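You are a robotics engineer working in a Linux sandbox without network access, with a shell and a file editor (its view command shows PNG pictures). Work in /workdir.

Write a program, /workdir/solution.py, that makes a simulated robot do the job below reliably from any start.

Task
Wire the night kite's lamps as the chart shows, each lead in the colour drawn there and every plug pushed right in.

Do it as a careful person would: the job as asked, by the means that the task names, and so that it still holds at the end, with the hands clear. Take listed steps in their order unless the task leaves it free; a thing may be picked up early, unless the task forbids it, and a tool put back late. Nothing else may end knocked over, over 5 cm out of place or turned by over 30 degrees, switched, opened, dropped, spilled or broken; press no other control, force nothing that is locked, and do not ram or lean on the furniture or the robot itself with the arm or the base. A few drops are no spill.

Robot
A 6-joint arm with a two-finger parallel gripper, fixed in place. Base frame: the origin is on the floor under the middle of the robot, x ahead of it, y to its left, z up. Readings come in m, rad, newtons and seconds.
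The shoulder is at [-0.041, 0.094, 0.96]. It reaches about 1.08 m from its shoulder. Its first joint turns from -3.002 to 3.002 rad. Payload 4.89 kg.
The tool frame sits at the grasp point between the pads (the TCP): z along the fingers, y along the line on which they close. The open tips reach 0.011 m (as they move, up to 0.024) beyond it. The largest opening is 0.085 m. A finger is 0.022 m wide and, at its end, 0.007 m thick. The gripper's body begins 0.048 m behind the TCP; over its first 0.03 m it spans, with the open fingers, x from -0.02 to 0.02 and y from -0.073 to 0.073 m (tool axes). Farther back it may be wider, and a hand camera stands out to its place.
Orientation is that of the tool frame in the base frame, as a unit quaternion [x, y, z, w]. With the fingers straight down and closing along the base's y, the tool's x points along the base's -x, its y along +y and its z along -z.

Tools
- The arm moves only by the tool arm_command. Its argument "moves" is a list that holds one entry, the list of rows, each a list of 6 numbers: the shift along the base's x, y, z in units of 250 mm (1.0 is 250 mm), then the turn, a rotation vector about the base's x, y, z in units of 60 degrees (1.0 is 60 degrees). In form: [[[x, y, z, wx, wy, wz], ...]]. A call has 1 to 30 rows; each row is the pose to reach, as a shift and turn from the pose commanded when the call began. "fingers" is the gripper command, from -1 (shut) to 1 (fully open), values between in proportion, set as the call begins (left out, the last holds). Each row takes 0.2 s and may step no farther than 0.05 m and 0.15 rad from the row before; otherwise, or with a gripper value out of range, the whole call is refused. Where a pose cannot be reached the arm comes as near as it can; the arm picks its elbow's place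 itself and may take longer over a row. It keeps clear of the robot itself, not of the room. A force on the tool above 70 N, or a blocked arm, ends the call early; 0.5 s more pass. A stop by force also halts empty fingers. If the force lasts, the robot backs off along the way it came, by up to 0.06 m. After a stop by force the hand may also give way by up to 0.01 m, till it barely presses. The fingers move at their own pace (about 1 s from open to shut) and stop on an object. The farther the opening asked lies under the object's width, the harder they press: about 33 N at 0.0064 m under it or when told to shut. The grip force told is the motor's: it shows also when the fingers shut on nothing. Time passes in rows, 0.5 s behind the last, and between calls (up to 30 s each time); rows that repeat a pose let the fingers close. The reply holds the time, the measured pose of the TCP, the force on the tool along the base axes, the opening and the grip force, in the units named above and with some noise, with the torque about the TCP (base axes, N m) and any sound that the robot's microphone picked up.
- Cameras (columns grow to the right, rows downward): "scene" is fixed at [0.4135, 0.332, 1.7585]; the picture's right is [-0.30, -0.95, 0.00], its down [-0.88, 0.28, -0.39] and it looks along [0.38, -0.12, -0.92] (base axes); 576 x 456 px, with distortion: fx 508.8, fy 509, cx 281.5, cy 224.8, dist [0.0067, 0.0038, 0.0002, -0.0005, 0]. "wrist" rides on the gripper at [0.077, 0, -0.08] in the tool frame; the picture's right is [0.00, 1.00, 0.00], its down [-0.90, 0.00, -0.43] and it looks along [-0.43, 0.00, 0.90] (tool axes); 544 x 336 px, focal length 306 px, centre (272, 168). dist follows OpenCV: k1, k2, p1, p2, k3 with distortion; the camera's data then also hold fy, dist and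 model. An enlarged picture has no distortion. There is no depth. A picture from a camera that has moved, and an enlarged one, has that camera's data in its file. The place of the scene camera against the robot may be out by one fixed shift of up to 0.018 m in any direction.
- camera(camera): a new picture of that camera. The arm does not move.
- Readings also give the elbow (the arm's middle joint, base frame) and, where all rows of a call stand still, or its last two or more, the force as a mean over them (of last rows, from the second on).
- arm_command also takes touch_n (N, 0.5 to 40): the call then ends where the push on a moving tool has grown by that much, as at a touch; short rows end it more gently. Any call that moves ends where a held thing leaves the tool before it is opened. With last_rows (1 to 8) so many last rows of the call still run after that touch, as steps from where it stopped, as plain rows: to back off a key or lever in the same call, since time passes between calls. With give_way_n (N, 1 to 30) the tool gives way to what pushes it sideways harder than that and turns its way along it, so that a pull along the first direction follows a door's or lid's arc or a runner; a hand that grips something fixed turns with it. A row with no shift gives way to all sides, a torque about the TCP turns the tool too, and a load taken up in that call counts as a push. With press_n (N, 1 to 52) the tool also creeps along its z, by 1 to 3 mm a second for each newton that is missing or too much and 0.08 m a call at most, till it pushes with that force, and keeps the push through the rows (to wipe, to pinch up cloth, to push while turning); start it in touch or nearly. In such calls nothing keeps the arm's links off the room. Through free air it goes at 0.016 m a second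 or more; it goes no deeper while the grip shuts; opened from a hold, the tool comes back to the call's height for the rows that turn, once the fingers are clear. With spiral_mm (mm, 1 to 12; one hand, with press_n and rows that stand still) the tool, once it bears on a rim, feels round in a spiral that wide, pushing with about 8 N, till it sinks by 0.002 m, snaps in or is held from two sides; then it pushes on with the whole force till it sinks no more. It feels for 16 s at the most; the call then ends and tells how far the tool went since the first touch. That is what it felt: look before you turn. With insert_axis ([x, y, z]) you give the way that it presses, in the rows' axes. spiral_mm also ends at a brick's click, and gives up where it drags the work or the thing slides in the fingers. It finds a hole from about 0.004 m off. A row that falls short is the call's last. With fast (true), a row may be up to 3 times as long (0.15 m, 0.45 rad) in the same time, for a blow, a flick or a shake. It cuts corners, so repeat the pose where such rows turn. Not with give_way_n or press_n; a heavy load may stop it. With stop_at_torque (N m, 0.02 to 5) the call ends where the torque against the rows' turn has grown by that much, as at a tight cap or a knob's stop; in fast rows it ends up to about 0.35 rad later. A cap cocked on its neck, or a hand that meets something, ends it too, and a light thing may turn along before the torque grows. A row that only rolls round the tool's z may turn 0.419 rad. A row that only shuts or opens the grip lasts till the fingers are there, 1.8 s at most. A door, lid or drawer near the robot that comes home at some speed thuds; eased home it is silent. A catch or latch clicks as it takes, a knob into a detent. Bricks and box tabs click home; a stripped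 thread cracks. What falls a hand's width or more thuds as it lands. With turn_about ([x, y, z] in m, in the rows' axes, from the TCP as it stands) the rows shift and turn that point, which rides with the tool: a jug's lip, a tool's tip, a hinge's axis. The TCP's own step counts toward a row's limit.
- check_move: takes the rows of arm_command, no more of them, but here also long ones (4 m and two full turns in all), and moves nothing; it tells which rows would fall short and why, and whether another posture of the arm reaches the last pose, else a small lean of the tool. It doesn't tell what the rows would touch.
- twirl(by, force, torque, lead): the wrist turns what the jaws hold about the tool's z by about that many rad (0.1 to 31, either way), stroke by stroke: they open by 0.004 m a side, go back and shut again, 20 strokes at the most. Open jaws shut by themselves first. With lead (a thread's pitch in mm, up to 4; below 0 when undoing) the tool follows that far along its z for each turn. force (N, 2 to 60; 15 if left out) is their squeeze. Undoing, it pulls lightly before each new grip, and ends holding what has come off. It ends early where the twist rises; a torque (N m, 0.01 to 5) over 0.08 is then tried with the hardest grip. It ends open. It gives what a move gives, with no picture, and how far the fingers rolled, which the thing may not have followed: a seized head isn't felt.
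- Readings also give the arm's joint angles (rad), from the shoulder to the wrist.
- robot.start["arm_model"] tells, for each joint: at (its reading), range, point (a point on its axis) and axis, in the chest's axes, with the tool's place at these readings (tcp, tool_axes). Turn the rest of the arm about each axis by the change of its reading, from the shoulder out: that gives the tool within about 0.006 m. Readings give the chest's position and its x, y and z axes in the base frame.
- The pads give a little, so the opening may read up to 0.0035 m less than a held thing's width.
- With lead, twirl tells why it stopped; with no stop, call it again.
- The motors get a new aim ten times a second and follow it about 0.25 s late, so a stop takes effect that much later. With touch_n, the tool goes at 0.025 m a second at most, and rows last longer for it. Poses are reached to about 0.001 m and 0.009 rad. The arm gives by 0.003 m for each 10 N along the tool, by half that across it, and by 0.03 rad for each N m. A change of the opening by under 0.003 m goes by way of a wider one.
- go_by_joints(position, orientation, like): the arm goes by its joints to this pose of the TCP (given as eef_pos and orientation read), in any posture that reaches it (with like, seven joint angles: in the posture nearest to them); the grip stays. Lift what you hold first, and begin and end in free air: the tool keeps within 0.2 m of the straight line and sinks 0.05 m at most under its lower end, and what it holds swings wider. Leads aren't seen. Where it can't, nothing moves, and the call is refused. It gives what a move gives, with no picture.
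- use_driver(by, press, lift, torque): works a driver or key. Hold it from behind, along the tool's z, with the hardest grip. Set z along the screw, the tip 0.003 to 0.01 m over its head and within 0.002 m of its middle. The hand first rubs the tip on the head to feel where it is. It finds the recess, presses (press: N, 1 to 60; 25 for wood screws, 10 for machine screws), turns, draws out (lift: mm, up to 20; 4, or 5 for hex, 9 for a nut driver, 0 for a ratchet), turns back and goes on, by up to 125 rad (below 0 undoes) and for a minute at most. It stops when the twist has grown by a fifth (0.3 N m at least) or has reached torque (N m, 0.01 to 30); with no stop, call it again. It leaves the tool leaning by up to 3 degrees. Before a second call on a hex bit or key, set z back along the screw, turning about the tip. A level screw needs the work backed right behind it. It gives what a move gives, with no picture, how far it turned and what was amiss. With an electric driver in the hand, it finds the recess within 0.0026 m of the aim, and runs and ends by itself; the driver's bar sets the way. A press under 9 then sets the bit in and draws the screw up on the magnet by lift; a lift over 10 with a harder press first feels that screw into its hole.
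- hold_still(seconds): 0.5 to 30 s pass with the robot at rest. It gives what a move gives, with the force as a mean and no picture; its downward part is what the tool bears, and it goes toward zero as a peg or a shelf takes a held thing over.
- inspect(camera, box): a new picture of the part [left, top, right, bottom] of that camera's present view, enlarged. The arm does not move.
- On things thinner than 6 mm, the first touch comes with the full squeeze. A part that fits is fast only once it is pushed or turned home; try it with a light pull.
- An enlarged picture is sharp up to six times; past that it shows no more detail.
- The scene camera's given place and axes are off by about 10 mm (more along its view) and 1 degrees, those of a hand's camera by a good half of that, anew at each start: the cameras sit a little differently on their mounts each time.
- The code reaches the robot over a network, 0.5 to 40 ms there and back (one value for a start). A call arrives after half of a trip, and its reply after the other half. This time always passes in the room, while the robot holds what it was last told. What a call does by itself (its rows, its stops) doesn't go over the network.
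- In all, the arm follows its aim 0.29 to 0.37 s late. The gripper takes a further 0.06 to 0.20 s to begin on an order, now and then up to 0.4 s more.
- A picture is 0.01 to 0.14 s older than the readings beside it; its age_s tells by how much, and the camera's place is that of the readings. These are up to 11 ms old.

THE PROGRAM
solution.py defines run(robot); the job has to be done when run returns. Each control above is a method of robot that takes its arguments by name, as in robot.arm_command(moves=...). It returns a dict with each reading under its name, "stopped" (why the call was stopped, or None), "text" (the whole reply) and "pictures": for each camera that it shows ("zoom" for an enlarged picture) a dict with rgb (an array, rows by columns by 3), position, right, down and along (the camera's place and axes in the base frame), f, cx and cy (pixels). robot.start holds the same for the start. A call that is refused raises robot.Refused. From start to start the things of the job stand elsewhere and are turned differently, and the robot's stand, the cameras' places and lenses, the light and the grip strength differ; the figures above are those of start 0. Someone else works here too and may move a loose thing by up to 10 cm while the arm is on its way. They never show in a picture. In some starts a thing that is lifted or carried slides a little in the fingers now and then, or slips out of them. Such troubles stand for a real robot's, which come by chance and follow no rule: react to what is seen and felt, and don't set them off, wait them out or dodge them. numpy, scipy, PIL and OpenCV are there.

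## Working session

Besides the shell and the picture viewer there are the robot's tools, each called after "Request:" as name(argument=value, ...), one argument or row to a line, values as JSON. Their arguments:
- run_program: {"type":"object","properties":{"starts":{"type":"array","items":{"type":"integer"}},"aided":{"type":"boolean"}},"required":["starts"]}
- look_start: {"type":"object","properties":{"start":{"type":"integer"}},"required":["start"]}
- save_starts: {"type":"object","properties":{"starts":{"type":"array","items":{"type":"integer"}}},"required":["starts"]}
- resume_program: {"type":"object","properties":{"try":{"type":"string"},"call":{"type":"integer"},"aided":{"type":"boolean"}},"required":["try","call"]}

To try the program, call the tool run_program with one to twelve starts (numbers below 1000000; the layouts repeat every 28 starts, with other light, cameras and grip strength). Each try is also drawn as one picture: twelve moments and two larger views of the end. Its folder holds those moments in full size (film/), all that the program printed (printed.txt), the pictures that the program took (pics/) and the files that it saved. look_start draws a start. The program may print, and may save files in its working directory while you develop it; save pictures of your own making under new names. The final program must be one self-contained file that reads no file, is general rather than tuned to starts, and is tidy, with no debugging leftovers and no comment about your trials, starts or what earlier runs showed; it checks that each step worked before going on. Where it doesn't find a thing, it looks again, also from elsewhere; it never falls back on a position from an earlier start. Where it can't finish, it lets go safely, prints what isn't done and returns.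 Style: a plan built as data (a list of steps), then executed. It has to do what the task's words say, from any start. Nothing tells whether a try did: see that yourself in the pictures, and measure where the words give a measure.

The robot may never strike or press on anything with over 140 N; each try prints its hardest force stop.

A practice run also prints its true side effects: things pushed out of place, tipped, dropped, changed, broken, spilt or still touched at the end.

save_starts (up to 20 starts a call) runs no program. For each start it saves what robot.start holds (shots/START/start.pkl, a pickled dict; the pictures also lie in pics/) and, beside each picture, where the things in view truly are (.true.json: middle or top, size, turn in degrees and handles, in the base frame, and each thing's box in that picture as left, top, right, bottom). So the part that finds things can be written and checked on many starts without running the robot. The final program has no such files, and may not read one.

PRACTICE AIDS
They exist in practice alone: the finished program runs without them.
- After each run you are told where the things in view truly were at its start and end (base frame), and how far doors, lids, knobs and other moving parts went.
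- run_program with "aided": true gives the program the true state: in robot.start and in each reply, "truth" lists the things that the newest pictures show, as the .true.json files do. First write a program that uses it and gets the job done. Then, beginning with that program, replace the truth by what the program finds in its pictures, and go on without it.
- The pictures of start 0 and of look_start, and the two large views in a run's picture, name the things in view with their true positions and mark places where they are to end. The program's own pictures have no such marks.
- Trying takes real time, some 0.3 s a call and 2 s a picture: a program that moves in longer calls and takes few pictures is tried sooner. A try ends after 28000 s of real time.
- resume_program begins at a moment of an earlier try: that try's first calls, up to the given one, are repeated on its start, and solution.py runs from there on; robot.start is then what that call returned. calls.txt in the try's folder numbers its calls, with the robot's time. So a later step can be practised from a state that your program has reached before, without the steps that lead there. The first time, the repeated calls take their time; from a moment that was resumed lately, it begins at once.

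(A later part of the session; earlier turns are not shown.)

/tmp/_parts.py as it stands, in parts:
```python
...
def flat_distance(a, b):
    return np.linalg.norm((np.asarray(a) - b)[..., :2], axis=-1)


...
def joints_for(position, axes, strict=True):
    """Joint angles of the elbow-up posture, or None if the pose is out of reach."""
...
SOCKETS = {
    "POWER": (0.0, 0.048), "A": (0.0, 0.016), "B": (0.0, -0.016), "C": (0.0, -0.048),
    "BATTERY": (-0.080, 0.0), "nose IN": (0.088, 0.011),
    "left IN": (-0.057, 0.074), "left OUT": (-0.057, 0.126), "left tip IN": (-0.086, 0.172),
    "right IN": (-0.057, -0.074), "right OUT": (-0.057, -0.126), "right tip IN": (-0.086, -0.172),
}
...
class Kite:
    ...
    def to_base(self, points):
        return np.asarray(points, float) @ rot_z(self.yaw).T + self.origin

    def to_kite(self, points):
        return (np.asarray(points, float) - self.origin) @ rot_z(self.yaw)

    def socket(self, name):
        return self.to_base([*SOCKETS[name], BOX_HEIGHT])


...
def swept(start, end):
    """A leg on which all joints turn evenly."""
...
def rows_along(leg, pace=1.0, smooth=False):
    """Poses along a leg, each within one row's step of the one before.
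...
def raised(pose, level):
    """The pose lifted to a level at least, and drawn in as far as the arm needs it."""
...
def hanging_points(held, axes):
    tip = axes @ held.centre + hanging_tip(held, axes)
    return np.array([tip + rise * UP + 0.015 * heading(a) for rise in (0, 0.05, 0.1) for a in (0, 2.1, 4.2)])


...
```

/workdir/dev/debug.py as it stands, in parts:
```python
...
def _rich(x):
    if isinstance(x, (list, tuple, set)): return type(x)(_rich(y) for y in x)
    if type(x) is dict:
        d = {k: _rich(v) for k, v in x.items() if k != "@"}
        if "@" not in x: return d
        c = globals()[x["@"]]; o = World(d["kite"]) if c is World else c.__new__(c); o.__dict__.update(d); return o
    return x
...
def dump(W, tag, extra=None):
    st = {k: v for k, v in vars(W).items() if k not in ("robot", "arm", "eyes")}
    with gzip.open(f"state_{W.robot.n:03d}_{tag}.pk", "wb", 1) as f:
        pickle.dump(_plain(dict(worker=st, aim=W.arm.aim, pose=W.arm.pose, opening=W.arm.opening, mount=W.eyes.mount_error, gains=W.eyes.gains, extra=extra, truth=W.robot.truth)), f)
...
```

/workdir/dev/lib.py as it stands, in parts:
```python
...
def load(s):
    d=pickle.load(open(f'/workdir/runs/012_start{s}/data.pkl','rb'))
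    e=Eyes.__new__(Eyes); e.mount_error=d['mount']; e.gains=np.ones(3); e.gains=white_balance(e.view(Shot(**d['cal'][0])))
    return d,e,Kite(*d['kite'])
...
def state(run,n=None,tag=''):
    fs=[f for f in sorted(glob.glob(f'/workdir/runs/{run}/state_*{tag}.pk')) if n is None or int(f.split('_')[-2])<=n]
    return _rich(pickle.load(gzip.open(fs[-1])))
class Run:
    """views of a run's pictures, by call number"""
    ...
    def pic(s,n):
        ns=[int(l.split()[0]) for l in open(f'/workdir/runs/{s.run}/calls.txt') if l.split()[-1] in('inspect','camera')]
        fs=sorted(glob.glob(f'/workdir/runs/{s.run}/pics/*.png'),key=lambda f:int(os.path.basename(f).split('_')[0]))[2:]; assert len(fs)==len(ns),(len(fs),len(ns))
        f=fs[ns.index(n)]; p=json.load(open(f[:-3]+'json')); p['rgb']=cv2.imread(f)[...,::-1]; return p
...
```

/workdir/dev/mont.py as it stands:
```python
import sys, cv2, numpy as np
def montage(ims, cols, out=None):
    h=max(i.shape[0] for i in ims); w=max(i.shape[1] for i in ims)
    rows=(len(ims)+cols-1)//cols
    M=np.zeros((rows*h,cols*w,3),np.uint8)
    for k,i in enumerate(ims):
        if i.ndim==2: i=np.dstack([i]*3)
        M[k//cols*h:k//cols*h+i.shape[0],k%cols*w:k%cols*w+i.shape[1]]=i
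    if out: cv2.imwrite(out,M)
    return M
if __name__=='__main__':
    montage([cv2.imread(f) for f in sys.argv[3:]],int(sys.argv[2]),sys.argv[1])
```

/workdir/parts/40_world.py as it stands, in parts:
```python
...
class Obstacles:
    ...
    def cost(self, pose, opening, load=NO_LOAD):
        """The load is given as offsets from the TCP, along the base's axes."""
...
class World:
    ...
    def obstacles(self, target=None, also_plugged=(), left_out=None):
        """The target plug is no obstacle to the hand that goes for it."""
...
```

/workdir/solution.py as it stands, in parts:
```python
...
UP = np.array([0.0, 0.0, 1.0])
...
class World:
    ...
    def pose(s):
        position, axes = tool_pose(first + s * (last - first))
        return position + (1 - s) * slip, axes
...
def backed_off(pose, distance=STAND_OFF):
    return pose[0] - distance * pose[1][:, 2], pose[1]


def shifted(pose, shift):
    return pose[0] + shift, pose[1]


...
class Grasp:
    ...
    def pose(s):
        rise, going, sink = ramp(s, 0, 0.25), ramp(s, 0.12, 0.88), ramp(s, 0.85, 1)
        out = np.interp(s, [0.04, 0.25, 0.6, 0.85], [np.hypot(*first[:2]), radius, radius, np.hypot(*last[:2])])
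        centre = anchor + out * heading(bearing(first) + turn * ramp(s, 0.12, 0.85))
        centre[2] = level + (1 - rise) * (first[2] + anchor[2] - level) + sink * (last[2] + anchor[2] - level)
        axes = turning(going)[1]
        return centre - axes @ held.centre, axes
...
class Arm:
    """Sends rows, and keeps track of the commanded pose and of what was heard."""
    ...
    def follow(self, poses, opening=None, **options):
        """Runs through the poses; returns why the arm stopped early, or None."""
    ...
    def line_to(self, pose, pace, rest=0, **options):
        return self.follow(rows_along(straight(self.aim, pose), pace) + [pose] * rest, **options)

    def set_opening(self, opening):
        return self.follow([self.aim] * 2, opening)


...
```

```bash
cd /workdir; sed -n '56,69p' runs/022_start23/log.txt | cut -c1-220; ls runs/022_start23 | grep -v "^snap\|^state\|^grip"; sed -n '200,222p' runs/022_start23/calls.txt; grep -n "A, \|#1[01][0-9] " runs/022_start18/log.txt | cut -c1-200
```

```text
#178 t427 r583 wire ('yellow', 'C', 'nose IN')
   #183 survey -> y[-88.0 275.3] y[-124.5 295.6]
   #187 look_closely -> yellow [-123.6 294.5 6.5] az-119 el0 m0.90 err [0.3 0.2 0.3] moved along [0.5] aside [1.4] daz1
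   #192 pick -> phi49 yaw91 open37 cost5.8 w0.0131 grip38.1
   layout nose IN yaw-90 way-82 cost20.9
   #198 in hand err [0.3 -0.3 3.9]
   #199 push_home -> nose IN yaw-90 off [0.1 0.0 4.2]
   #202 plug_first_end -> landed [-3.5 -3.3 0.7]
   #206 look_closely -> yellow [107.5 -167.3 6.5] az-90 el0 m0.88 err [-0.0 0.2 -0.7] moved along [-3.7] aside [-3.3] daz-7
   #211 pick -> phi49 yaw90 open25 cost10.3 w0.0128 grip37.6
   #214 in hand err [-0.4 0.2 0.5]
   #215 push_home -> C yaw90 off [0.2 0.3 1.8]
   #219 look_at_seat -> C rise 0.2 err [0.1 -0.9 -1.7]
#219 t539 r785 wire ('green', 'left OUT', 'left tip IN')
calls.txt
film
film.png
log.txt
pics
printed.txt
shots.pk
solution.py
200 484.3 s arm_command
201 487.1 s arm_command
202 487.1 s inspect
203 490.8 s arm_command
204 490.8 s inspect
205 495.4 s arm_command
206 495.5 s inspect
207 517.7 s arm_command
208 517.7 s inspect
209 519.1 s arm_command
210 520.8 s arm_command
211 522.2 s arm_command
212 527.0 s arm_command
213 531.9 s arm_command
214 531.9 s inspect
215 535.0 s arm_command
216 536.4 s arm_command
217 539.2 s arm_command
218 539.3 s inspect
219 539.3 s inspect
220 543.9 s arm_command
221 543.9 s inspect
222 543.9 s inspect
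29:   #102 survey -> w[174.7 290.4] w[216.6 291.6] w[32.9 -130.6] w[-95.5 -181.8] w[-86.7 -192.8] w[26.9 124.2]
30:   #106 look_closely -> white [174.1 289.9 6.5] az-88 el-0 m0.85 err [0.1 0.1 0.3] moved along [0.4] aside [-0.5] daz-0
31:   #111 pick -> phi-105 yaw-88 open25 cost0.5 w0.0126 grip44.2
32:#111 t251 r317 put_aside 
33:!! #112 travel: there is no free way for the hand
34:#113 t256 r333 recover held=True anchor=None w=0.0126
35:#113 t256 r333 put_aside 
36:!! #113 travel: there is no free way for the hand
37:      #115 heard=thud None F=[-0.8, 0.5, 0.0] w=0.0214 
38:#117 t265 r349 wire ('white', 'B', 'right IN')
```

```bash
cd /workdir; grep -h "look_at_seat" runs/02[012]_*/log.txt | awk '{print $NF}' | sort | uniq -c; grep -h "push_home" runs/022_*/log.txt | awk '{print $NF}' | sort -n | uniq -c | tr '\n' ' '; grep -h "find_kite" runs/022_*/log.txt
```

```text
      7 -0.3]
      7 -0.4]
      3 -0.5]
      2 -0.6]
      6 -0.7]
      3 -0.8]
      5 -0.9]
      2 -1.7]
     50 0.1]
     37 0.2]
     70 0.3]
     28 0.4]
     57 0.5]
     71 0.6]
     25 0.7]
     15 0.8]
     70 ?
      1 -2.1]       1 -1.9]       2 -1.7]       2 -1.2]       3 -1.1]       4 -1.0]       5 -0.9]       9 -0.8]      11 -0.7]      10 -0.6]      16 -0.5]       5 -0.4]       6 -0.3]       5 -0.2]      10 -0.1]       2 -0.0]       2 0.0]       1 IN       3 0.1]       2 0.2]       1 0.3]       1 0.4]       4 0.5]       1 0.6]       2 0.8]       4 1.0]       2 1.1]       3 1.3]       2 1.4]       1 1.6]       2 1.8]       2 1.9]       1 2.0]       1 2.3]       1 2.4]       1 2.9]       1 3.0]       2 3.2]       2 3.3]       2 3.4]       3 3.5]       1 3.6]       3 3.7]       1 4.0]       1 4.2]       1 4.4]    #14 find_kite -> [781.1 180.3 740.1] mount [7.6 3.2 -7.5 -4.8 5.6 -13.1]
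   #14 find_kite -> [680.9 280.1 740.3] mount [-2.2 2.7 7.6 -6.2 1.7 -4.9]
   #14 find_kite -> [680.9 279.8 739.7] mount [2.2 1.6 3.0 2.5 -0.9 -4.5]
   #14 find_kite -> [680.9 279.9 739.6] mount [-3.4 1.5 -0.0 10.6 -6.7 7.4]
   #14 find_kite -> [630.9 230.3 739.8] mount [-6.5 -7.1 7.2 -4.4 6.8 -11.0]
   #14 find_kite -> [730.9 280.2 739.6] mount [-1.5 7.7 3.9 13.8 -1.4 0.1]
   #14 find_kite -> [581.2 280.2 739.8] mount [-0.7 0.6 13.1 -0.4 -5.5 -8.6]
   #14 find_kite -> [630.9 280.1 739.8] mount [-2.1 0.2 -1.2 4.8 7.7 -12.9]
   #14 find_kite -> [630.9 280.0 739.9] mount [7.0 -2.9 -10.2 6.1 -0.5 9.3]
   #14 find_kite -> [680.8 280.0 739.9] mount [2.0 3.8 -1.0 3.9 0.9 2.9]
   #14 find_kite -> [730.8 180.3 740.0] mount [-0.2 4.0 5.2 -2.8 1.1 -4.5]
   #14 find_kite -> [631.1 230.0 740.2] mount [-2.7 -5.3 -1.9 1.7 8.1 3.0]
```

```bash
cd /workdir; cat dev/crop.py; cat > /tmp/a.py <<'E'
exec(open('dev/lib.py').read())
R=Run('022_start23')
ims=[]
for n in (214,218,219,310,313,315):
    try:
        p=R.pic(n); ims.append(cv2.resize(p['rgb'][...,::-1],(544,336)))
    except Exception as e: print(n,e)
while len(ims)%2: ims.append(np.zeros_like(ims[0]))
cv2.imwrite('v/a.png',np.vstack([np.hstack(ims[i:i+2]) for i in range(0,len(ims),2)]))
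for n in (214,219,305,335):
    pass
st=state('022_start23')
print([t for t in st['truth'] if 'yellow' in t['name']])
E
python3 /tmp/a.py; sed -n '305,333p' runs/022_start23/calls.txt | tr '\n' ';'
```

```text
import sys,cv2,glob; sys.path.insert(0,'/workdir/dev')
from mont import montage
# crop.py RUN n n n ... : central crops of snaps (or g<n> for grips / p<n> for wrist picture of call n)
exec(open('/workdir/dev/lib.py').read())
ims=[]; run=None
for a in sys.argv[1:]:
    if 'start' in a: run=a; R=None; continue
    if a[0]=='p':
        R=R or Run(run); im=cv2.resize(R.pic(int(a[1:]))['rgb'][...,::-1],(440,272),interpolation=cv2.INTER_AREA)
    else:
        f=glob.glob(f'/workdir/runs/{run}/snap_{int(a):03d}_*')[0]; im=cv2.imread(f)
        im=cv2.resize(im[140:340,125:450],(440,272),interpolation=cv2.INTER_CUBIC) if 'trouble' in f else im[95:367,70:510]
    im=im.copy(); cv2.putText(im,a,(4,16),0,.55,(255,0,255),2); ims.append(im)
montage(ims,min(3,len(ims)),'/workdir/v/a.png')
[{'name': 'yellow lead', 'centre': [0.684, 0.25, 0.789], 'corners': [[0.719, 0.292, 0.796], [0.629, 0.239, 0.813], [0.631, 0.234, 0.798], [0.719, 0.249, 0.782]], 'top_z': 0.816}, {'name': 'yellow plug', 'centre': [0.719, 0.291, 0.775], 'size': [0.013, 0.013, 0.046], 'yaw': 86.0, 'tilt': 1, 'foot_top_z': [0.752, 0.798]}, {'name': 'yellow plug', 'centre': [0.631, 0.233, 0.777], 'size': [0.013, 0.013, 0.046], 'yaw': -50.0, 'tilt': 3, 'foot_top_z': [0.754, 0.8]}]
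305 749.5 s inspect;306 752.9 s arm_command;307 753.0 s inspect;308 753.0 s inspect;309 755.8 s arm_command;310 755.8 s inspect;311 755.9 s inspect;312 759.0 s arm_command;313 759.0 s inspect;314 762.3 s arm_command;315 762.3 s inspect;316 762.4 s inspect;317 765.1 s arm_command;318 765.2 s inspect;319 765.3 s inspect;320 765.3 s inspect;321 768.3 s arm_command;322 768.3 s inspect;323 768.4 s inspect;324 771.5 s arm_command;325 771.6 s inspect;326 774.2 s arm_command;327 774.2 s inspect;328 776.8 s arm_command;329 776.9 s inspect;330 779.4 s arm_command;331 779.4 s inspect;332 783.8 s arm_command;333 783.8 s inspect;
```

View /workdir/v/a.png

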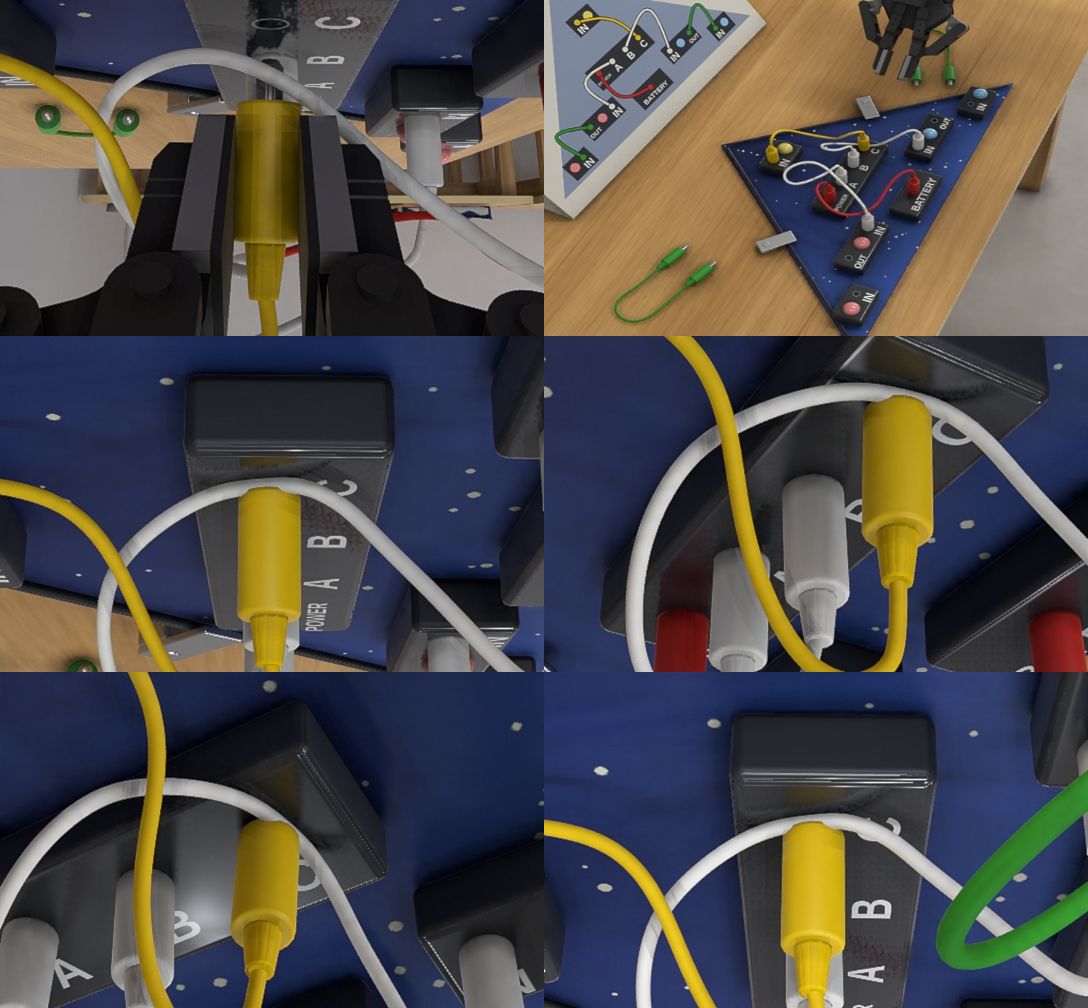

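```bash
cd /workdir; cat > /tmp/a.py <<'E'
exec(open('dev/lib.py').read())
import collections
out=collections.defaultdict(list)
for run in sorted(glob.glob('runs/02[12]_start*')):
    kite=state(os.path.basename(run))['worker']['world'].kite
    for f in sorted(glob.glob(run+'/grip_*')):
        v,held,tr,seat=_rich(pickle.load(gzip.open(f)))
        name=min(SOCKETS,key=lambda s:flat_distance(kite.socket(s),seat.centre))
        out[name].append((run[-11:],f[-6:-3],v,held,kite))
pickle.dump(None,open('/tmp/x','wb'))
for name in sys.argv[1:]:
    ims=[]
    for run,n,v,held,kite in out[name]:
        im=cv2.resize(v.rgb[:200,112:432,::-1],(208,130),interpolation=cv2.INTER_AREA).copy()
        cv2.putText(im,run.split('start')[1]+':'+n,(2,12),0,.4,(255,0,255),1); ims.append(im)
    while len(ims)%5: ims.append(np.zeros_like(ims[0]))
    cv2.imwrite(f'v/{name.replace(" ","_")}.png',np.vstack([np.hstack(ims[i:i+5]) for i in range(0,len(ims),5)]))
E
python3 /tmp/a.py C B A "left OUT" "right OUT"
```

```text
(no output)
```

View /workdir/v/C.png

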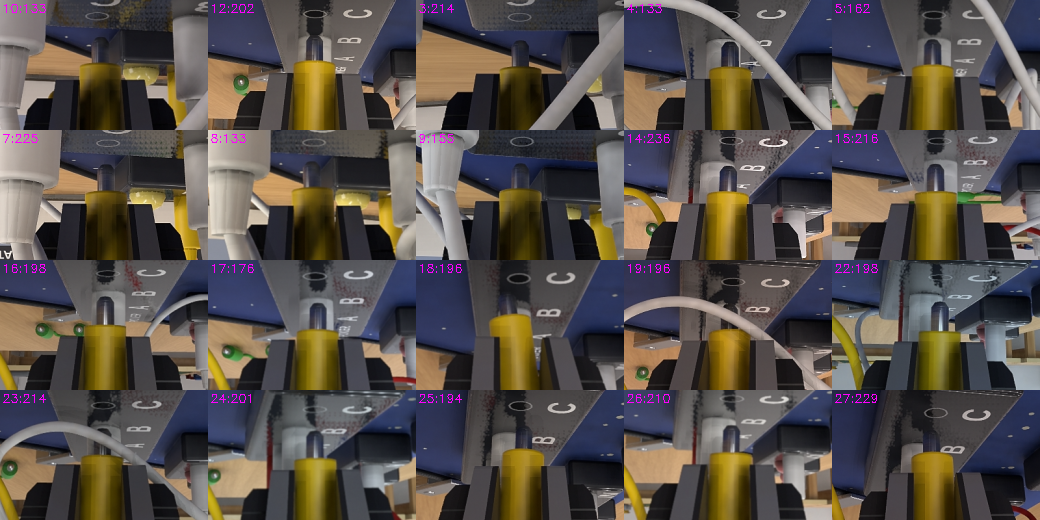

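```bash
cd /workdir; cat > /tmp/a.py <<'E'
exec(open('dev/lib.py').read())
for run,n in (('022_start18',112),('022_start22',117),('022_start23',131)):
    st=state(run,n,'trouble'); W=st['worker']; world=W['world']; held=W['held']; start=st['aim']; goal=st['extra']['args'][0]
    ob=world.obstacles(); load=hanging_points(held,goal[1])
    print(run,'start',world.kite.to_kite(start[0]),joints_for(*start,strict=False),'goal',world.kite.to_kite(goal[0]),joints_for(*goal,strict=False))
    print(ob.cost(start,.013),ob.cost(start,.013,load),ob.cost(start,.013,hanging_points(held,start[1])),ob.cost(goal,.013,load), load.min(0))
    table=ob.kite.table
    middle = (ob.kite.to_base([-0.15, 0, 0.36]), swept(start, goal)(0.5)[1])
    for vias in ([],[raised(start, table + 0.3), raised(goal, table + 0.3)],[raised(start, table + 0.3), raised(middle, 0), raised(goal, table + 0.3)]):
        stops=[start,*vias,goal]
        rows=[row for a, b in zip(stops, stops[1:]) for row in rows_along(swept(a, b),.8,True)]
        print(''.join('J' if joints_for(*r) is None else 'H' if np.isinf(ob.cost(r,.013)) else 'L' if np.isinf(ob.cost(r,.013,load)) else '.' for r in rows))
    print([world.kite.to_kite(r[0]) for r in rows[::8]])
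E
python3 /tmp/a.py
```

```text
022_start18 start [0.1016 0.2326 0.3452] [0.4383 0.8696 0.462  1.3309 1.5723 1.9728] goal [ 0.3018 -0.3238  0.3091] [-0.2418  0.8511  0.6774  1.7873  1.6363 -2.8989]
0.7261622931697961 0.7261622931697961 0.7261622931697961 1.3261967278677989 [ 0.0414 -0.0394 -0.2791]
...................LLLLLLLLLLLLLLLLLLLLLLLLLLLLLLLLLLLLL.............
......................LLLLLLLLLLLLLLLLLLLLLLLLLLLLLLLLLLLLL................
................................................................L.............
[array([0.1016, 0.2326, 0.3452]), array([0.0869, 0.2032, 0.3668]), array([0.0241, 0.1255, 0.3985]), array([-0.007 ,  0.0971,  0.4009]), array([-0.1066,  0.0252,  0.3797]), array([-0.1417, -0.0015,  0.3621]), array([ 0.0108, -0.0498,  0.3839]), array([ 0.1158, -0.1097,  0.3803]), array([ 0.2069, -0.1881,  0.3608]), array([ 0.2981, -0.3163,  0.3123])]
022_start22 start [0.0948 0.2566 0.3452] [0.5525 0.8675 0.4665 1.3364 1.5708 2.5736] goal [ 0.3353 -0.3472  0.3092] [-0.2157  0.7898  0.7851  1.8293  1.6349 -2.905 ]
0.7024999051244148 0.7024999051244148 0.7024999051244148 1.366585628937643 [ 0.0421 -0.0378 -0.2792]
............LLLLLLLLLLLLLLLLLLLLLLLLLLLLLLLLLLLLLLLLLLLLLLLLLLLL..............
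...............LLLLLLLLLLLLLLLLLLLLLLLLLLLLLLLLLLLLLLLLLLLLLLLLLLLL.................
......................................................................LLL.............
[array([0.0948, 0.2566, 0.3452]), array([0.0834, 0.2321, 0.3646]), array([0.0298, 0.1561, 0.3995]), array([0.0013, 0.1251, 0.404 ]), array([-0.0676,  0.062 ,  0.3956]), array([-0.1458,  0.0029,  0.3624]), array([-0.0904, -0.0094,  0.3715]), array([ 0.0775, -0.0715,  0.3824]), array([ 0.139 , -0.11  ,  0.3779]), array([ 0.2502, -0.2124,  0.3538]), array([ 0.332 , -0.3401,  0.3118])]
022_start23 start [0.0705 0.2208 0.3447] [0.4972 0.8528 0.4942 1.3463 1.5673 2.2158] goal [ 0.3034 -0.3474  0.3105] [-0.2114  0.8536  0.6683  1.7788  1.6331 -2.8981]
0.5567486369784667 0.5567486369784667 0.5567486369784667 1.3206754793801845 [ 0.0435 -0.0385 -0.2805]
..............................LLLLLLLLLLLLLLLLLLLLLLLLLLLLLL............
.................................LLLLLLLLLLLLLLLLLLLLLLLLLLLLLL...............
....................................................................LL............
[array([0.0705, 0.2208, 0.3447]), array([0.0585, 0.1972, 0.3616]), array([0.0067, 0.129 , 0.3895]), array([-0.0183,  0.1036,  0.3926]), array([-0.093 ,  0.0401,  0.3822]), array([-0.15,  0.  ,  0.36]), array([-0.0443, -0.0272,  0.3757]), array([ 0.1042, -0.1039,  0.3763]), array([ 0.1566, -0.1454,  0.3693]), array([ 0.2731, -0.2871,  0.3309]), array([ 0.3034, -0.3474,  0.3105])]
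```

```bash
cd /workdir; python3 - <<'E'
import cv2,numpy as np
ims=[cv2.imread(f'v/{n}.png') for n in ('B','A')]
cv2.imwrite('v/a.png',np.vstack(ims))
E
python3 dev/crop.py 022_start27 p98 100 2>&1 | tail -1; cp v/a.png v/b.png; python3 - <<'E'
import cv2,numpy as np
ims=[cv2.imread(f'/workdir/v/{n}.png') for n in ('B','A')]
cv2.imwrite('/workdir/v/a.png',np.vstack(ims))
E
ls runs/022_start27 | grep snap | head -20; sed -n '/#85/,/#125/p' runs/022_start27/log.txt | cut -c1-200
```

```text
IndexError: list index out of range
snap_040_letgo.jpg
snap_057_letgo.jpg
snap_081_letgo.jpg
snap_101_trouble.jpg
snap_106_letgo.jpg
snap_128_letgo.jpg
snap_152_letgo.jpg
snap_176_letgo.jpg
snap_192_letgo.jpg
snap_217_letgo.jpg
snap_233_letgo.jpg
snap_257_letgo.jpg
snap_274_letgo.jpg
snap_300_letgo.jpg
snap_320_letgo.jpg
snap_351_end.jpg
```

View /workdir/v/a.png

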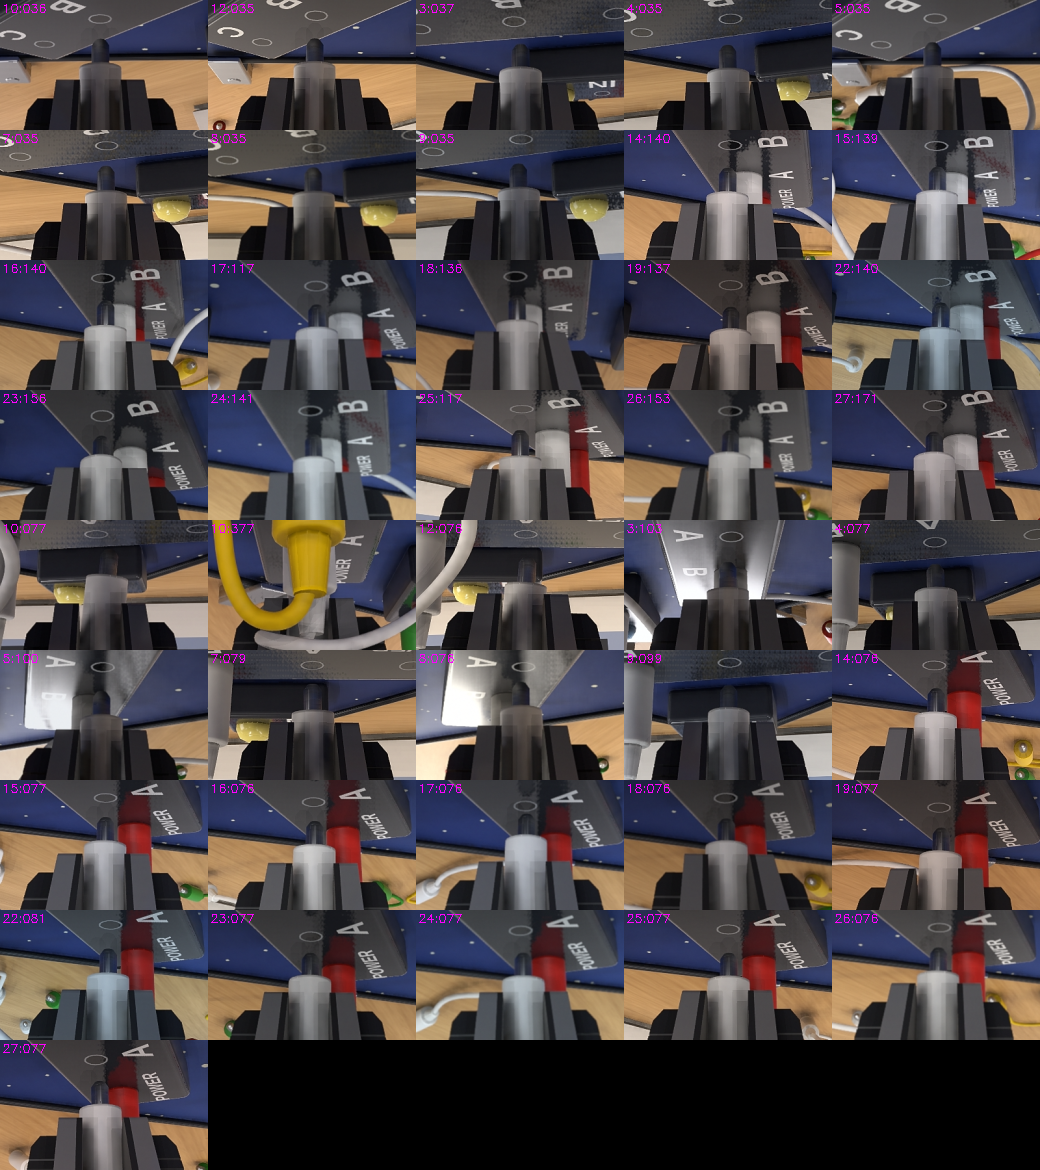

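```bash
cd /workdir; cat > dev/after.py <<'E'
# after.py BATCH socket [socket]: snaps right after that socket's last push_home
import sys,glob,re,cv2,numpy as np
ims=[]
for run in sorted(glob.glob(f'/workdir/runs/{sys.argv[1]}_start*')):
    log=open(run+'/log.txt').read()
    for s in sys.argv[2:]:
        m=re.findall(rf'#(\d+) push_home -> {s} yaw(\S+)',log)
        if not m: continue
        n=int(m[-1][0]); f=[f for f in sorted(glob.glob(run+'/snap_*letgo*')) if int(f.split('snap_')[1].split('_')[0])>n][0]
        im=cv2.imread(f)[130:330,150:420].copy(); cv2.putText(im,f"{run.split('start')[1]} {s} y{m[-1][1]}",(3,14),0,.5,(255,0,255),2); ims.append(im)
while len(ims)%4: ims.append(np.zeros_like(ims[0]))
cv2.imwrite('/workdir/v/a.png',np.vstack([np.hstack(ims[i:i+4]) for i in range(0,len(ims),4)]))
E
python3 dev/after.py 022 "right IN" C; grep -h "layout" runs/022_*/log.txt | sort | awk '{print $2,$3,$4,$5}' | uniq -c | sort -k2 | head -70
```

```text
      1 A yaw70 way30 cost13.1
      3 A yaw70 way38 cost8.6
      2 A yaw70 way45 cost8.6
      1 A yaw70 way45 cost8.8
      1 A yaw70 way45 cost9.6
      2 A yaw70 way53 cost8.6
      1 A yaw70 way60 cost10.4
      1 A yaw70 way90 cost11.7
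      2 B yaw70 way38 cost8.2
      1 B yaw70 way38 cost8.5
      1 B yaw70 way53 cost12.9
      1 B yaw70 way60 cost13.6
      1 B yaw70 way60 cost9.8
      1 B yaw80 way38 cost12.3
      1 B yaw80 way38 cost8.4
      1 B yaw80 way45 cost8.9
      1 B yaw80 way45 cost9.0
      2 B yaw80 way53 cost9.1
      1 POWER yaw0 way38 cost9.1
      1 POWER yaw20 way53 cost4.3
      2 POWER yaw20 way53 cost8.3
      1 POWER yaw40 way75 cost8.0
      3 POWER yaw50 way82 cost4.0
      2 POWER yaw50 way90 cost4.0
      2 POWER yaw50 way90 cost8.0
      2 left OUT yaw-10 way53
      1 left OUT yaw-10 way75
      4 left OUT yaw-20 way45
      2 left OUT yaw-20 way53
      2 left OUT yaw-20 way60
      1 left OUT yaw-20 way7
      1 nose IN yaw-120 way-82
      1 nose IN yaw-90 way-75
      7 nose IN yaw-90 way-82
      3 nose IN yaw-90 way-90
      1 nose IN yaw80 way90
      2 right OUT yaw0 way-38
      1 right OUT yaw10 way-30
      5 right OUT yaw20 way-30
      3 right OUT yaw20 way-38
      1 right OUT yaw30 way-38
```

View /workdir/v/a.png

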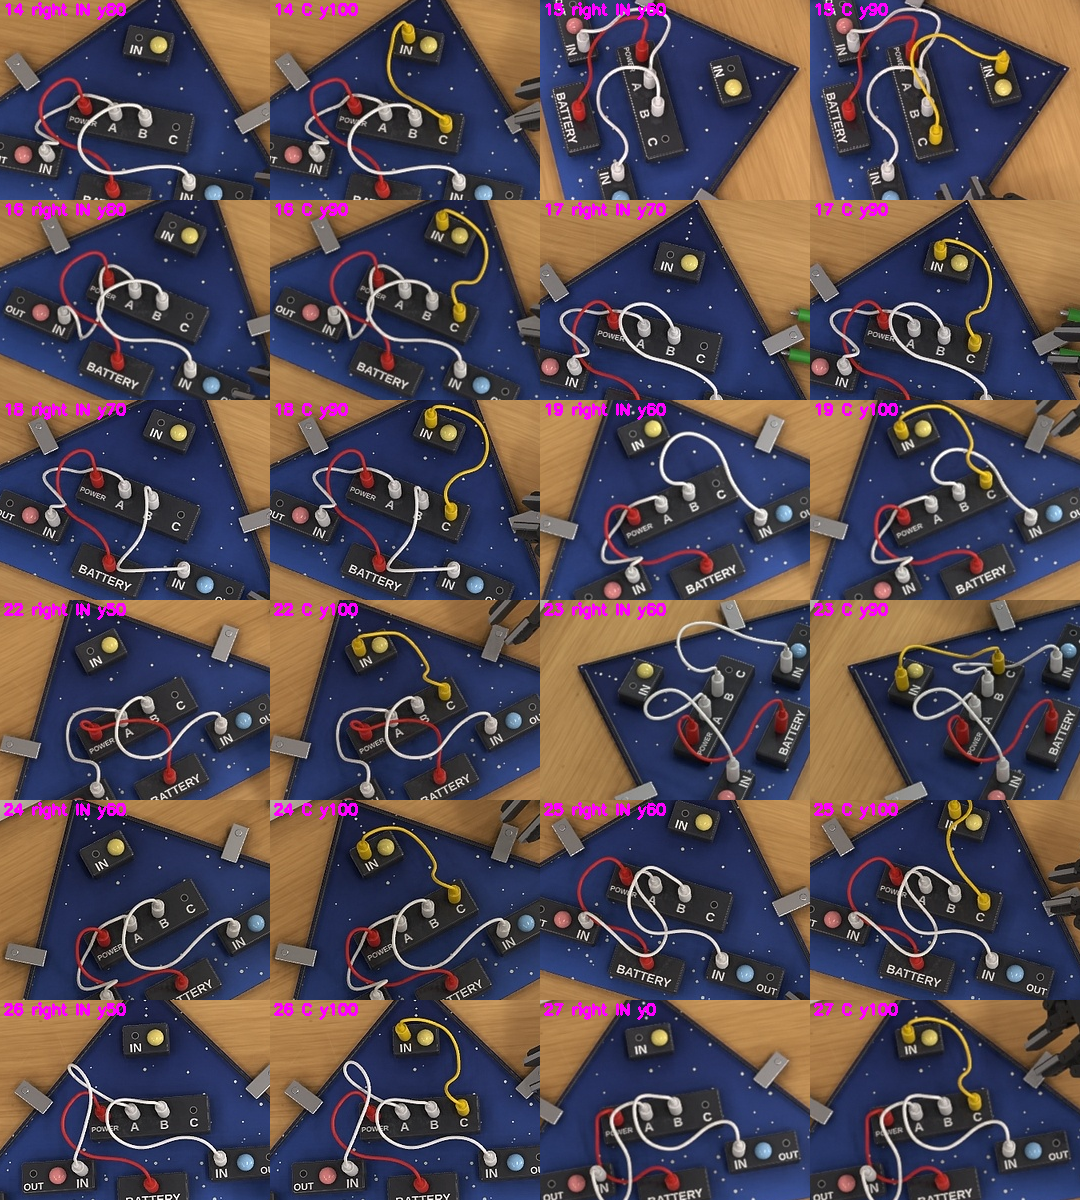

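```bash
cd /workdir; for r in runs/022_start*; do echo "== $r"; awk '/layout B/{p=1} p&&/layout B|look_closely|pick ->|push_home/{print} /push_home -> right IN/{p=0}' $r/log.txt | cut -c1-130 | tail -5 | grep -v "push_home -> B"; done
```

```text
== runs/022_start14
   layout B yaw80 way45 cost9.0
   #148 look_closely -> white [136.1 131.0 10.4] az68 el-15 m0.89 err [0.3 0.3 0.5] moved along [2.2] aside [7.6] daz23
   #153 pick -> phi40 yaw-112 open25 cost4.5 w0.0129 grip26.7
   #158 push_home -> right IN yaw80 off [-0.0 -0.4 -0.5]
== runs/022_start15
   layout B yaw80 way53 cost9.1
   #147 look_closely -> white [119.2 134.9 6.5] az73 el-0 m0.84 err [0.1 0.0 -0.2] moved along [-5.7] aside [-2.6] daz20
   #152 pick -> phi45 yaw-97 open29 cost5.7 w0.0126 grip30.8
   #157 push_home -> right IN yaw60 off [0.1 0.0 -0.1]
== runs/022_start16
   layout B yaw80 way45 cost8.9
   #148 look_closely -> white [140.7 134.8 8.6] az72 el-4 m0.88 err [0.6 -0.3 0.3] moved along [8.1] aside [7.1] daz27
   #153 pick -> phi40 yaw-108 open25 cost4.5 w0.0127 grip36.6
   #158 push_home -> right IN yaw80 off [0.1 -0.0 0.2]
== runs/022_start17
   layout B yaw70 way38 cost8.5
   #125 look_closely -> white [132.4 134.0 6.5] az77 el0 m0.86 err [0.3 0.8 -0.9] moved along [-1.7] aside [38.3] daz40
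   #130 pick -> phi40 yaw-103 open25 cost4.5 w0.0128 grip24.8
   #135 push_home -> right IN yaw70 off [0.4 0.4 -0.8]
== runs/022_start18
   layout B yaw80 way38 cost12.3
   #144 look_closely -> white [140.2 126.5 6.5] az18 el-0 m0.85 err [0.1 -0.2 -0.7] moved along [-0.0] aside [27.7] daz-20
   #149 pick -> phi49 yaw178 open33 cost9.9 w0.0127 grip43.3
   #153 push_home -> right IN yaw70 off [-0.4 -0.4 1.0]
== runs/022_start19
   layout B yaw70 way38 cost8.2
   #145 look_closely -> white [167.8 84.1 6.5] az15 el-0 m0.84 err [0.3 -0.1 -0.9] moved along [-3.9] aside [-22.0] daz-22
   #150 pick -> phi45 yaw165 open37 cost8.2 w0.0127 grip26.0
   #154 push_home -> right IN yaw60 off [0.2 0.2 2.3]
== runs/022_start22
   layout B yaw70 way53 cost12.9
   #148 look_closely -> white [129.0 143.9 8.5] az65 el-3 m0.89 err [-0.0 0.3 0.3] moved along [7.4] aside [-4.6] daz12
   #153 pick -> phi45 yaw-115 open25 cost4.7 w0.0126 grip28.5
   #158 push_home -> right IN yaw50 off [-0.6 -0.8 0.1]
== runs/022_start23
   layout B yaw70 way38 cost8.2
   #164 look_closely -> white [145.8 92.9 6.5] az18 el-0 m0.85 err [0.4 -0.4 -0.7] moved along [-16.0] aside [-1.7] daz-20
   #170 pick -> phi45 yaw168 open37 cost8.3 w0.0124 grip38.3
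   #174 push_home -> right IN yaw60 off [-0.3 -0.1 3.2]
== runs/022_start24
   layout B yaw80 way53 cost9.1
   #150 look_closely -> white [115.2 138.2 6.5] az67 el0 m0.84 err [-0.2 0.4 -0.6] moved along [-5.6] aside [2.9] daz15
   #155 pick -> phi49 yaw-113 open25 cost6.6 w0.0126 grip40.7
   #160 push_home -> right IN yaw60 off [0.0 -0.3 -0.1]
== runs/022_start25
   layout B yaw70 way60 cost13.6
   #125 look_closely -> white [100.3 158.1 6.5] az53 el0 m0.86 err [-0.0 0.2 -0.6] moved along [2.9] aside [0.3] daz-7
   #130 pick -> phi49 yaw-107 open33 cost7.8 w0.0129 grip30.1
   #135 push_home -> right IN yaw60 off [0.4 -0.3 1.9]
== runs/022_start26
   layout B yaw80 way38 cost8.4
   #161 look_closely -> white [151.6 97.9 6.5] az23 el-0 m0.85 err [0.2 0.4 -0.5] moved along [-8.4] aside [-1.6] daz-14
   #166 pick -> phi49 yaw-137 open33 cost8.2 w0.0128 grip22.2
   #171 push_home -> right IN yaw50 off [0.1 -0.3 -0.1]
== runs/022_start27
   layout B yaw70 way60 cost9.8
   #180 look_closely -> white [105.8 155.9 6.5] az44 el0 m0.86 err [0.6 0.1 -0.3] moved along [3.8] aside [-5.4] daz-16
   #185 pick -> phi49 yaw-106 open37 cost9.5 w0.0129 grip31.8
   #189 push_home -> right IN yaw0 off [-0.4 -0.2 3.5]
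```

```bash
cd /workdir; cp -r parts parts_old/v022; cat parts/10* parts/15* parts/20* parts/30* parts/35* parts/40* parts/45* parts/50* parts/55* > solution.py; cat >> solution.py <<'E'

def run(robot):
    arm = Arm(robot)
    def show(tag):
        out = robot.inspect(camera="wrist", box=[172, 90, 372, 214])
        out = robot.camera(camera="scene")
        t = out.get("truth"); t = t.get("things", []) if isinstance(t, dict) else t
        print(tag, arm.pose[0], arm.reading["contact_force"], arm.heard, [(x["centre"], x["tilt"]) for x in t if x["name"] == "yellow plug"])
    show("start")
    for f in (14, 22, 30, 40):
        a = arm.aim
        print(arm.follow([shifted(a, -0.002 * k * UP) for k in range(1, 13)], touch_n=f))
        show(f)
    arm.set_opening(0.021); show("open")
    arm.line_to(backed_off(arm.aim, 0.1), 0.3); show("back")
    robot.hold_still(seconds=10); show("later")
E
```

```text
(no output)
```

Request:
resume_program(
  try="022_start23",
  call=215,
  aided=true,
)

```text
start 23: the program ran to its end; ended at 558 s after 23 calls; force stops 0; side effects: none; picture: runs/023_start23/film.png
truly, at the start (base frame, m): red lead middle [0.715, -0.006, 0.742]; red plug middle [0.69, 0.062, 0.746], turned 143.0 degrees; red plug middle [0.732, 0.064, 0.746], turned 93.0 degrees; yellow lead middle [0.561, 0.628, 0.742]; yellow plug middle [0.506, 0.574, 0.746], turned -15.0 degrees; yellow plug middle [0.543, 0.554, 0.746], turned 131.0 degrees; white lead middle [0.505, -0.08, 0.742]; white plug middle [0.48, -0.005, 0.746], turned 168.0 degrees; white plug middle [0.522, -0.003, 0.746], turned 44.0 degrees; white lead middle [0.78, 0.617, 0.742]; white plug middle [0.749, 0.545, 0.747], turned -78.0 degrees; white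 plug middle [0.79, 0.538, 0.746], turned 153.0 degrees; green lead middle [0.637, 0.001, 0.742]; green plug middle [0.593, 0.051, 0.746], turned -176.0 degrees; green plug middle [0.631, 0.068, 0.746], turned 48.0 degrees; green lead middle [0.752, 0.536, 0.742]
truly, at the end (base frame, m): red lead middle [0.59, 0.331, 0.808]; red plug middle [0.631, 0.328, 0.775], turned 51.0 degrees; red plug middle [0.55, 0.28, 0.775], turned -26.0 degrees; yellow lead middle [0.724, 0.214, 0.758]; yellow plug middle [0.678, 0.272, 0.756], turned 146.0 degrees; yellow plug middle [0.733, 0.112, 0.746], turned -11.0 degrees; white lead middle [0.703, 0.354, 0.764]; white plug middle [0.795, 0.374, 0.747], turned -95.0 degrees; white plug middle [0.667, 0.296, 0.763], turned 74.0 degrees; white lead middle [0.578, 0.533, 0.743]; white plug middle [0.626, 0.577, 0.747], turned -8.0 degrees; white plug middle [0.65, 0.559, 0.747], turned 96.0 degrees; green plug middle [0.593, 0.051, 0.746], turned -176.0 degrees; green plug middle [0.631, 0.068, 0.746], turned 48.0 degrees; green lead middle [0.751, 0.537, 0.742]; green plug middle [0.714, 0.481, 0.747], turned 25.0 degrees
start [0.6269 0.2148 0.7868] [0.2, 0.2, -0.6]  [([0.678, 0.272, 0.756], 63), ([0.733, 0.112, 0.746], 90)]
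stopped in row 5: the force on the tool changed by as much as was asked; the commanded pose now lies on the row's line, as far along as the tool got
14 [0.6268 0.2146 0.7859] [-0.1, 0.3, 0.1]  [([0.678, 0.272, 0.756], 63), ([0.733, 0.112, 0.746], 90)]
stopped in row 6: the force on the tool changed by as much as was asked; the commanded pose now lies on the row's line, as far along as the tool got
22 [0.6267 0.2144 0.7858] [0.1, 0.8, 2.1]  [([0.678, 0.272, 0.756], 63), ([0.733, 0.112, 0.746], 90)]
stopped in row 7: the force on the tool changed by as much as was asked; the commanded pose now lies on the row's line, as far along as the tool got
30 [0.6267 0.2141 0.7857] [-0.4, 0.5, 4.3]  [([0.678, 0.272, 0.756], 63), ([0.733, 0.112, 0.746], 90)]
stopped in row 9: the force on the tool changed by as much as was asked; the commanded pose now lies on the row's line, as far along as the tool got
40 [0.627  0.2143 0.7857] [-2.1, -2.0, 5.0]  [([0.678, 0.272, 0.756], 63), ([0.733, 0.112, 0.746], 90)]
open [0.6269 0.2151 0.786 ] [0.5, 0.5, 5.2]  [([0.678, 0.272, 0.756], 63), ([0.733, 0.112, 0.746], 90)]
back [0.6256 0.1393 0.8506] [0.5, 0.1, 0.1]  [([0.678, 0.272, 0.756], 63), ([0.733, 0.112, 0.746], 90)]
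later [0.6256 0.1393 0.8506] [0.5, 0.1, 0.1]  [([0.678, 0.272, 0.756], 63), ([0.733, 0.112, 0.746], 90)]
```

```bash
cd /workdir; sed -n '15,32p' runs/022_start27/log.txt | cut -c1-200; python3 dev/crop.py 022_start27 81 p98 101 106 128 p124
```

```text
#58 t118 r142 wire ('white', 'A', 'left IN')
   #63 survey -> w[-38.4 -250.8] w[167.7 301.0] w[201.6 276.5] w[-80.4 -249.5] w[27.4 -124.2] w[-88.9 -182.1]
   #67 look_closely -> white [-38.7 -249.9 6.5] az88 el0 m0.84 err [-0.3 -0.9 0.7] moved along [0.9] aside [0.3] daz0
   #72 pick -> phi40 yaw-92 open25 cost0.7 w0.0128 grip31.6
   layout A yaw70 way60 cost10.4
   #77 in hand err [-0.3 -0.1 0.2]
   #78 push_home -> A yaw70 off [-0.1 -0.0 -0.6]
   #81 plug_first_end -> landed [11.7 -31.3 5.3]
   #89 look_closely -> white [132.0 181.8 12.0] az34 el-24 m0.87 err [-0.2 0.0 0.2] moved along [11.6] aside [-31.1] daz-26
   #95 pick -> phi35 yaw-140 open29 cost6.5 w0.0127 grip31.8
   #98 in hand err [-0.8 0.6 1.2]
      #99 heard=None row 12 touch F=[1.2, 0.2, 1.6] w=0.0127 
      #100 heard=None None F=[-8.8, 1.2, 8.2] w=0.0127 [0.0009, 0.0003, -0.0034]
!! #100 push_home: the plug did not go into left IN
#101 t244 r307 recover held=True anchor=A w=0.0127
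#101 t244 r307 put_back 
#106 t258 r324 wire ('white', 'A', 'left IN')
   #111 survey -> w[167.2 300.0] w[201.6 276.1] w[80.7 120.1] w[27.5 -124.5] w[-94.7 -182.2] w[-86.9 -190.5]
```

View /workdir/v/a.png

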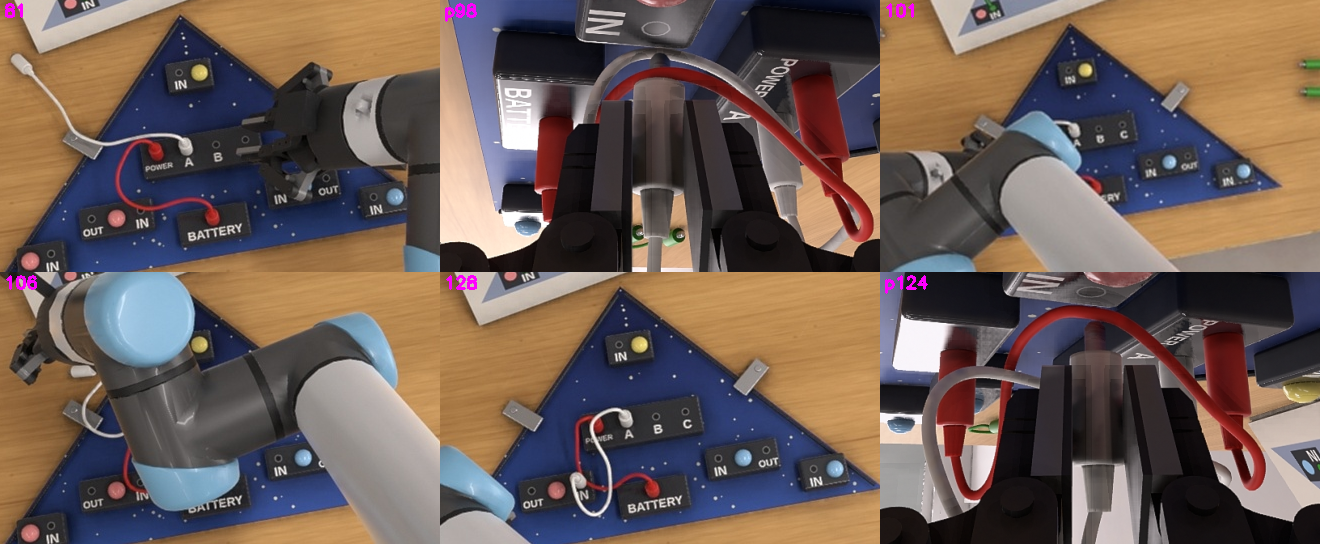

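```bash
cd /workdir; cat > dev/inhand.py <<'E'
exec(open('/workdir/dev/lib.py').read())
# inhand.py BATCHGLOB socket...: in-hand views before each push
ims=[]
for name in sys.argv[2:]:
  for run in sorted(glob.glob(f'/workdir/runs/{sys.argv[1]}_start*')):
    kite=state(os.path.basename(run))['worker']['world'].kite
    for f in sorted(glob.glob(run+'/grip_*')):
        v,held,tr,seat=_rich(pickle.load(gzip.open(f)))
        if name!=min(SOCKETS,key=lambda s:flat_distance(kite.socket(s),seat.centre)): continue
        im=cv2.resize(v.rgb[:200,112:432,::-1],(208,130),interpolation=cv2.INTER_AREA).copy()
        cv2.putText(im,run.split('start')[1]+':'+f[-6:-3]+' '+name,(2,125),0,.4,(255,0,255),1); ims.append(im)
while len(ims)%6: ims.append(np.zeros_like(ims[0]))
cv2.imwrite('/workdir/v/a.png',np.vstack([np.hstack(ims[i:i+6]) for i in range(0,len(ims),6)]))
E
python3 dev/inhand.py 022 "left IN" "right IN" "left OUT" BATTERY
```

```text
(no output)
```

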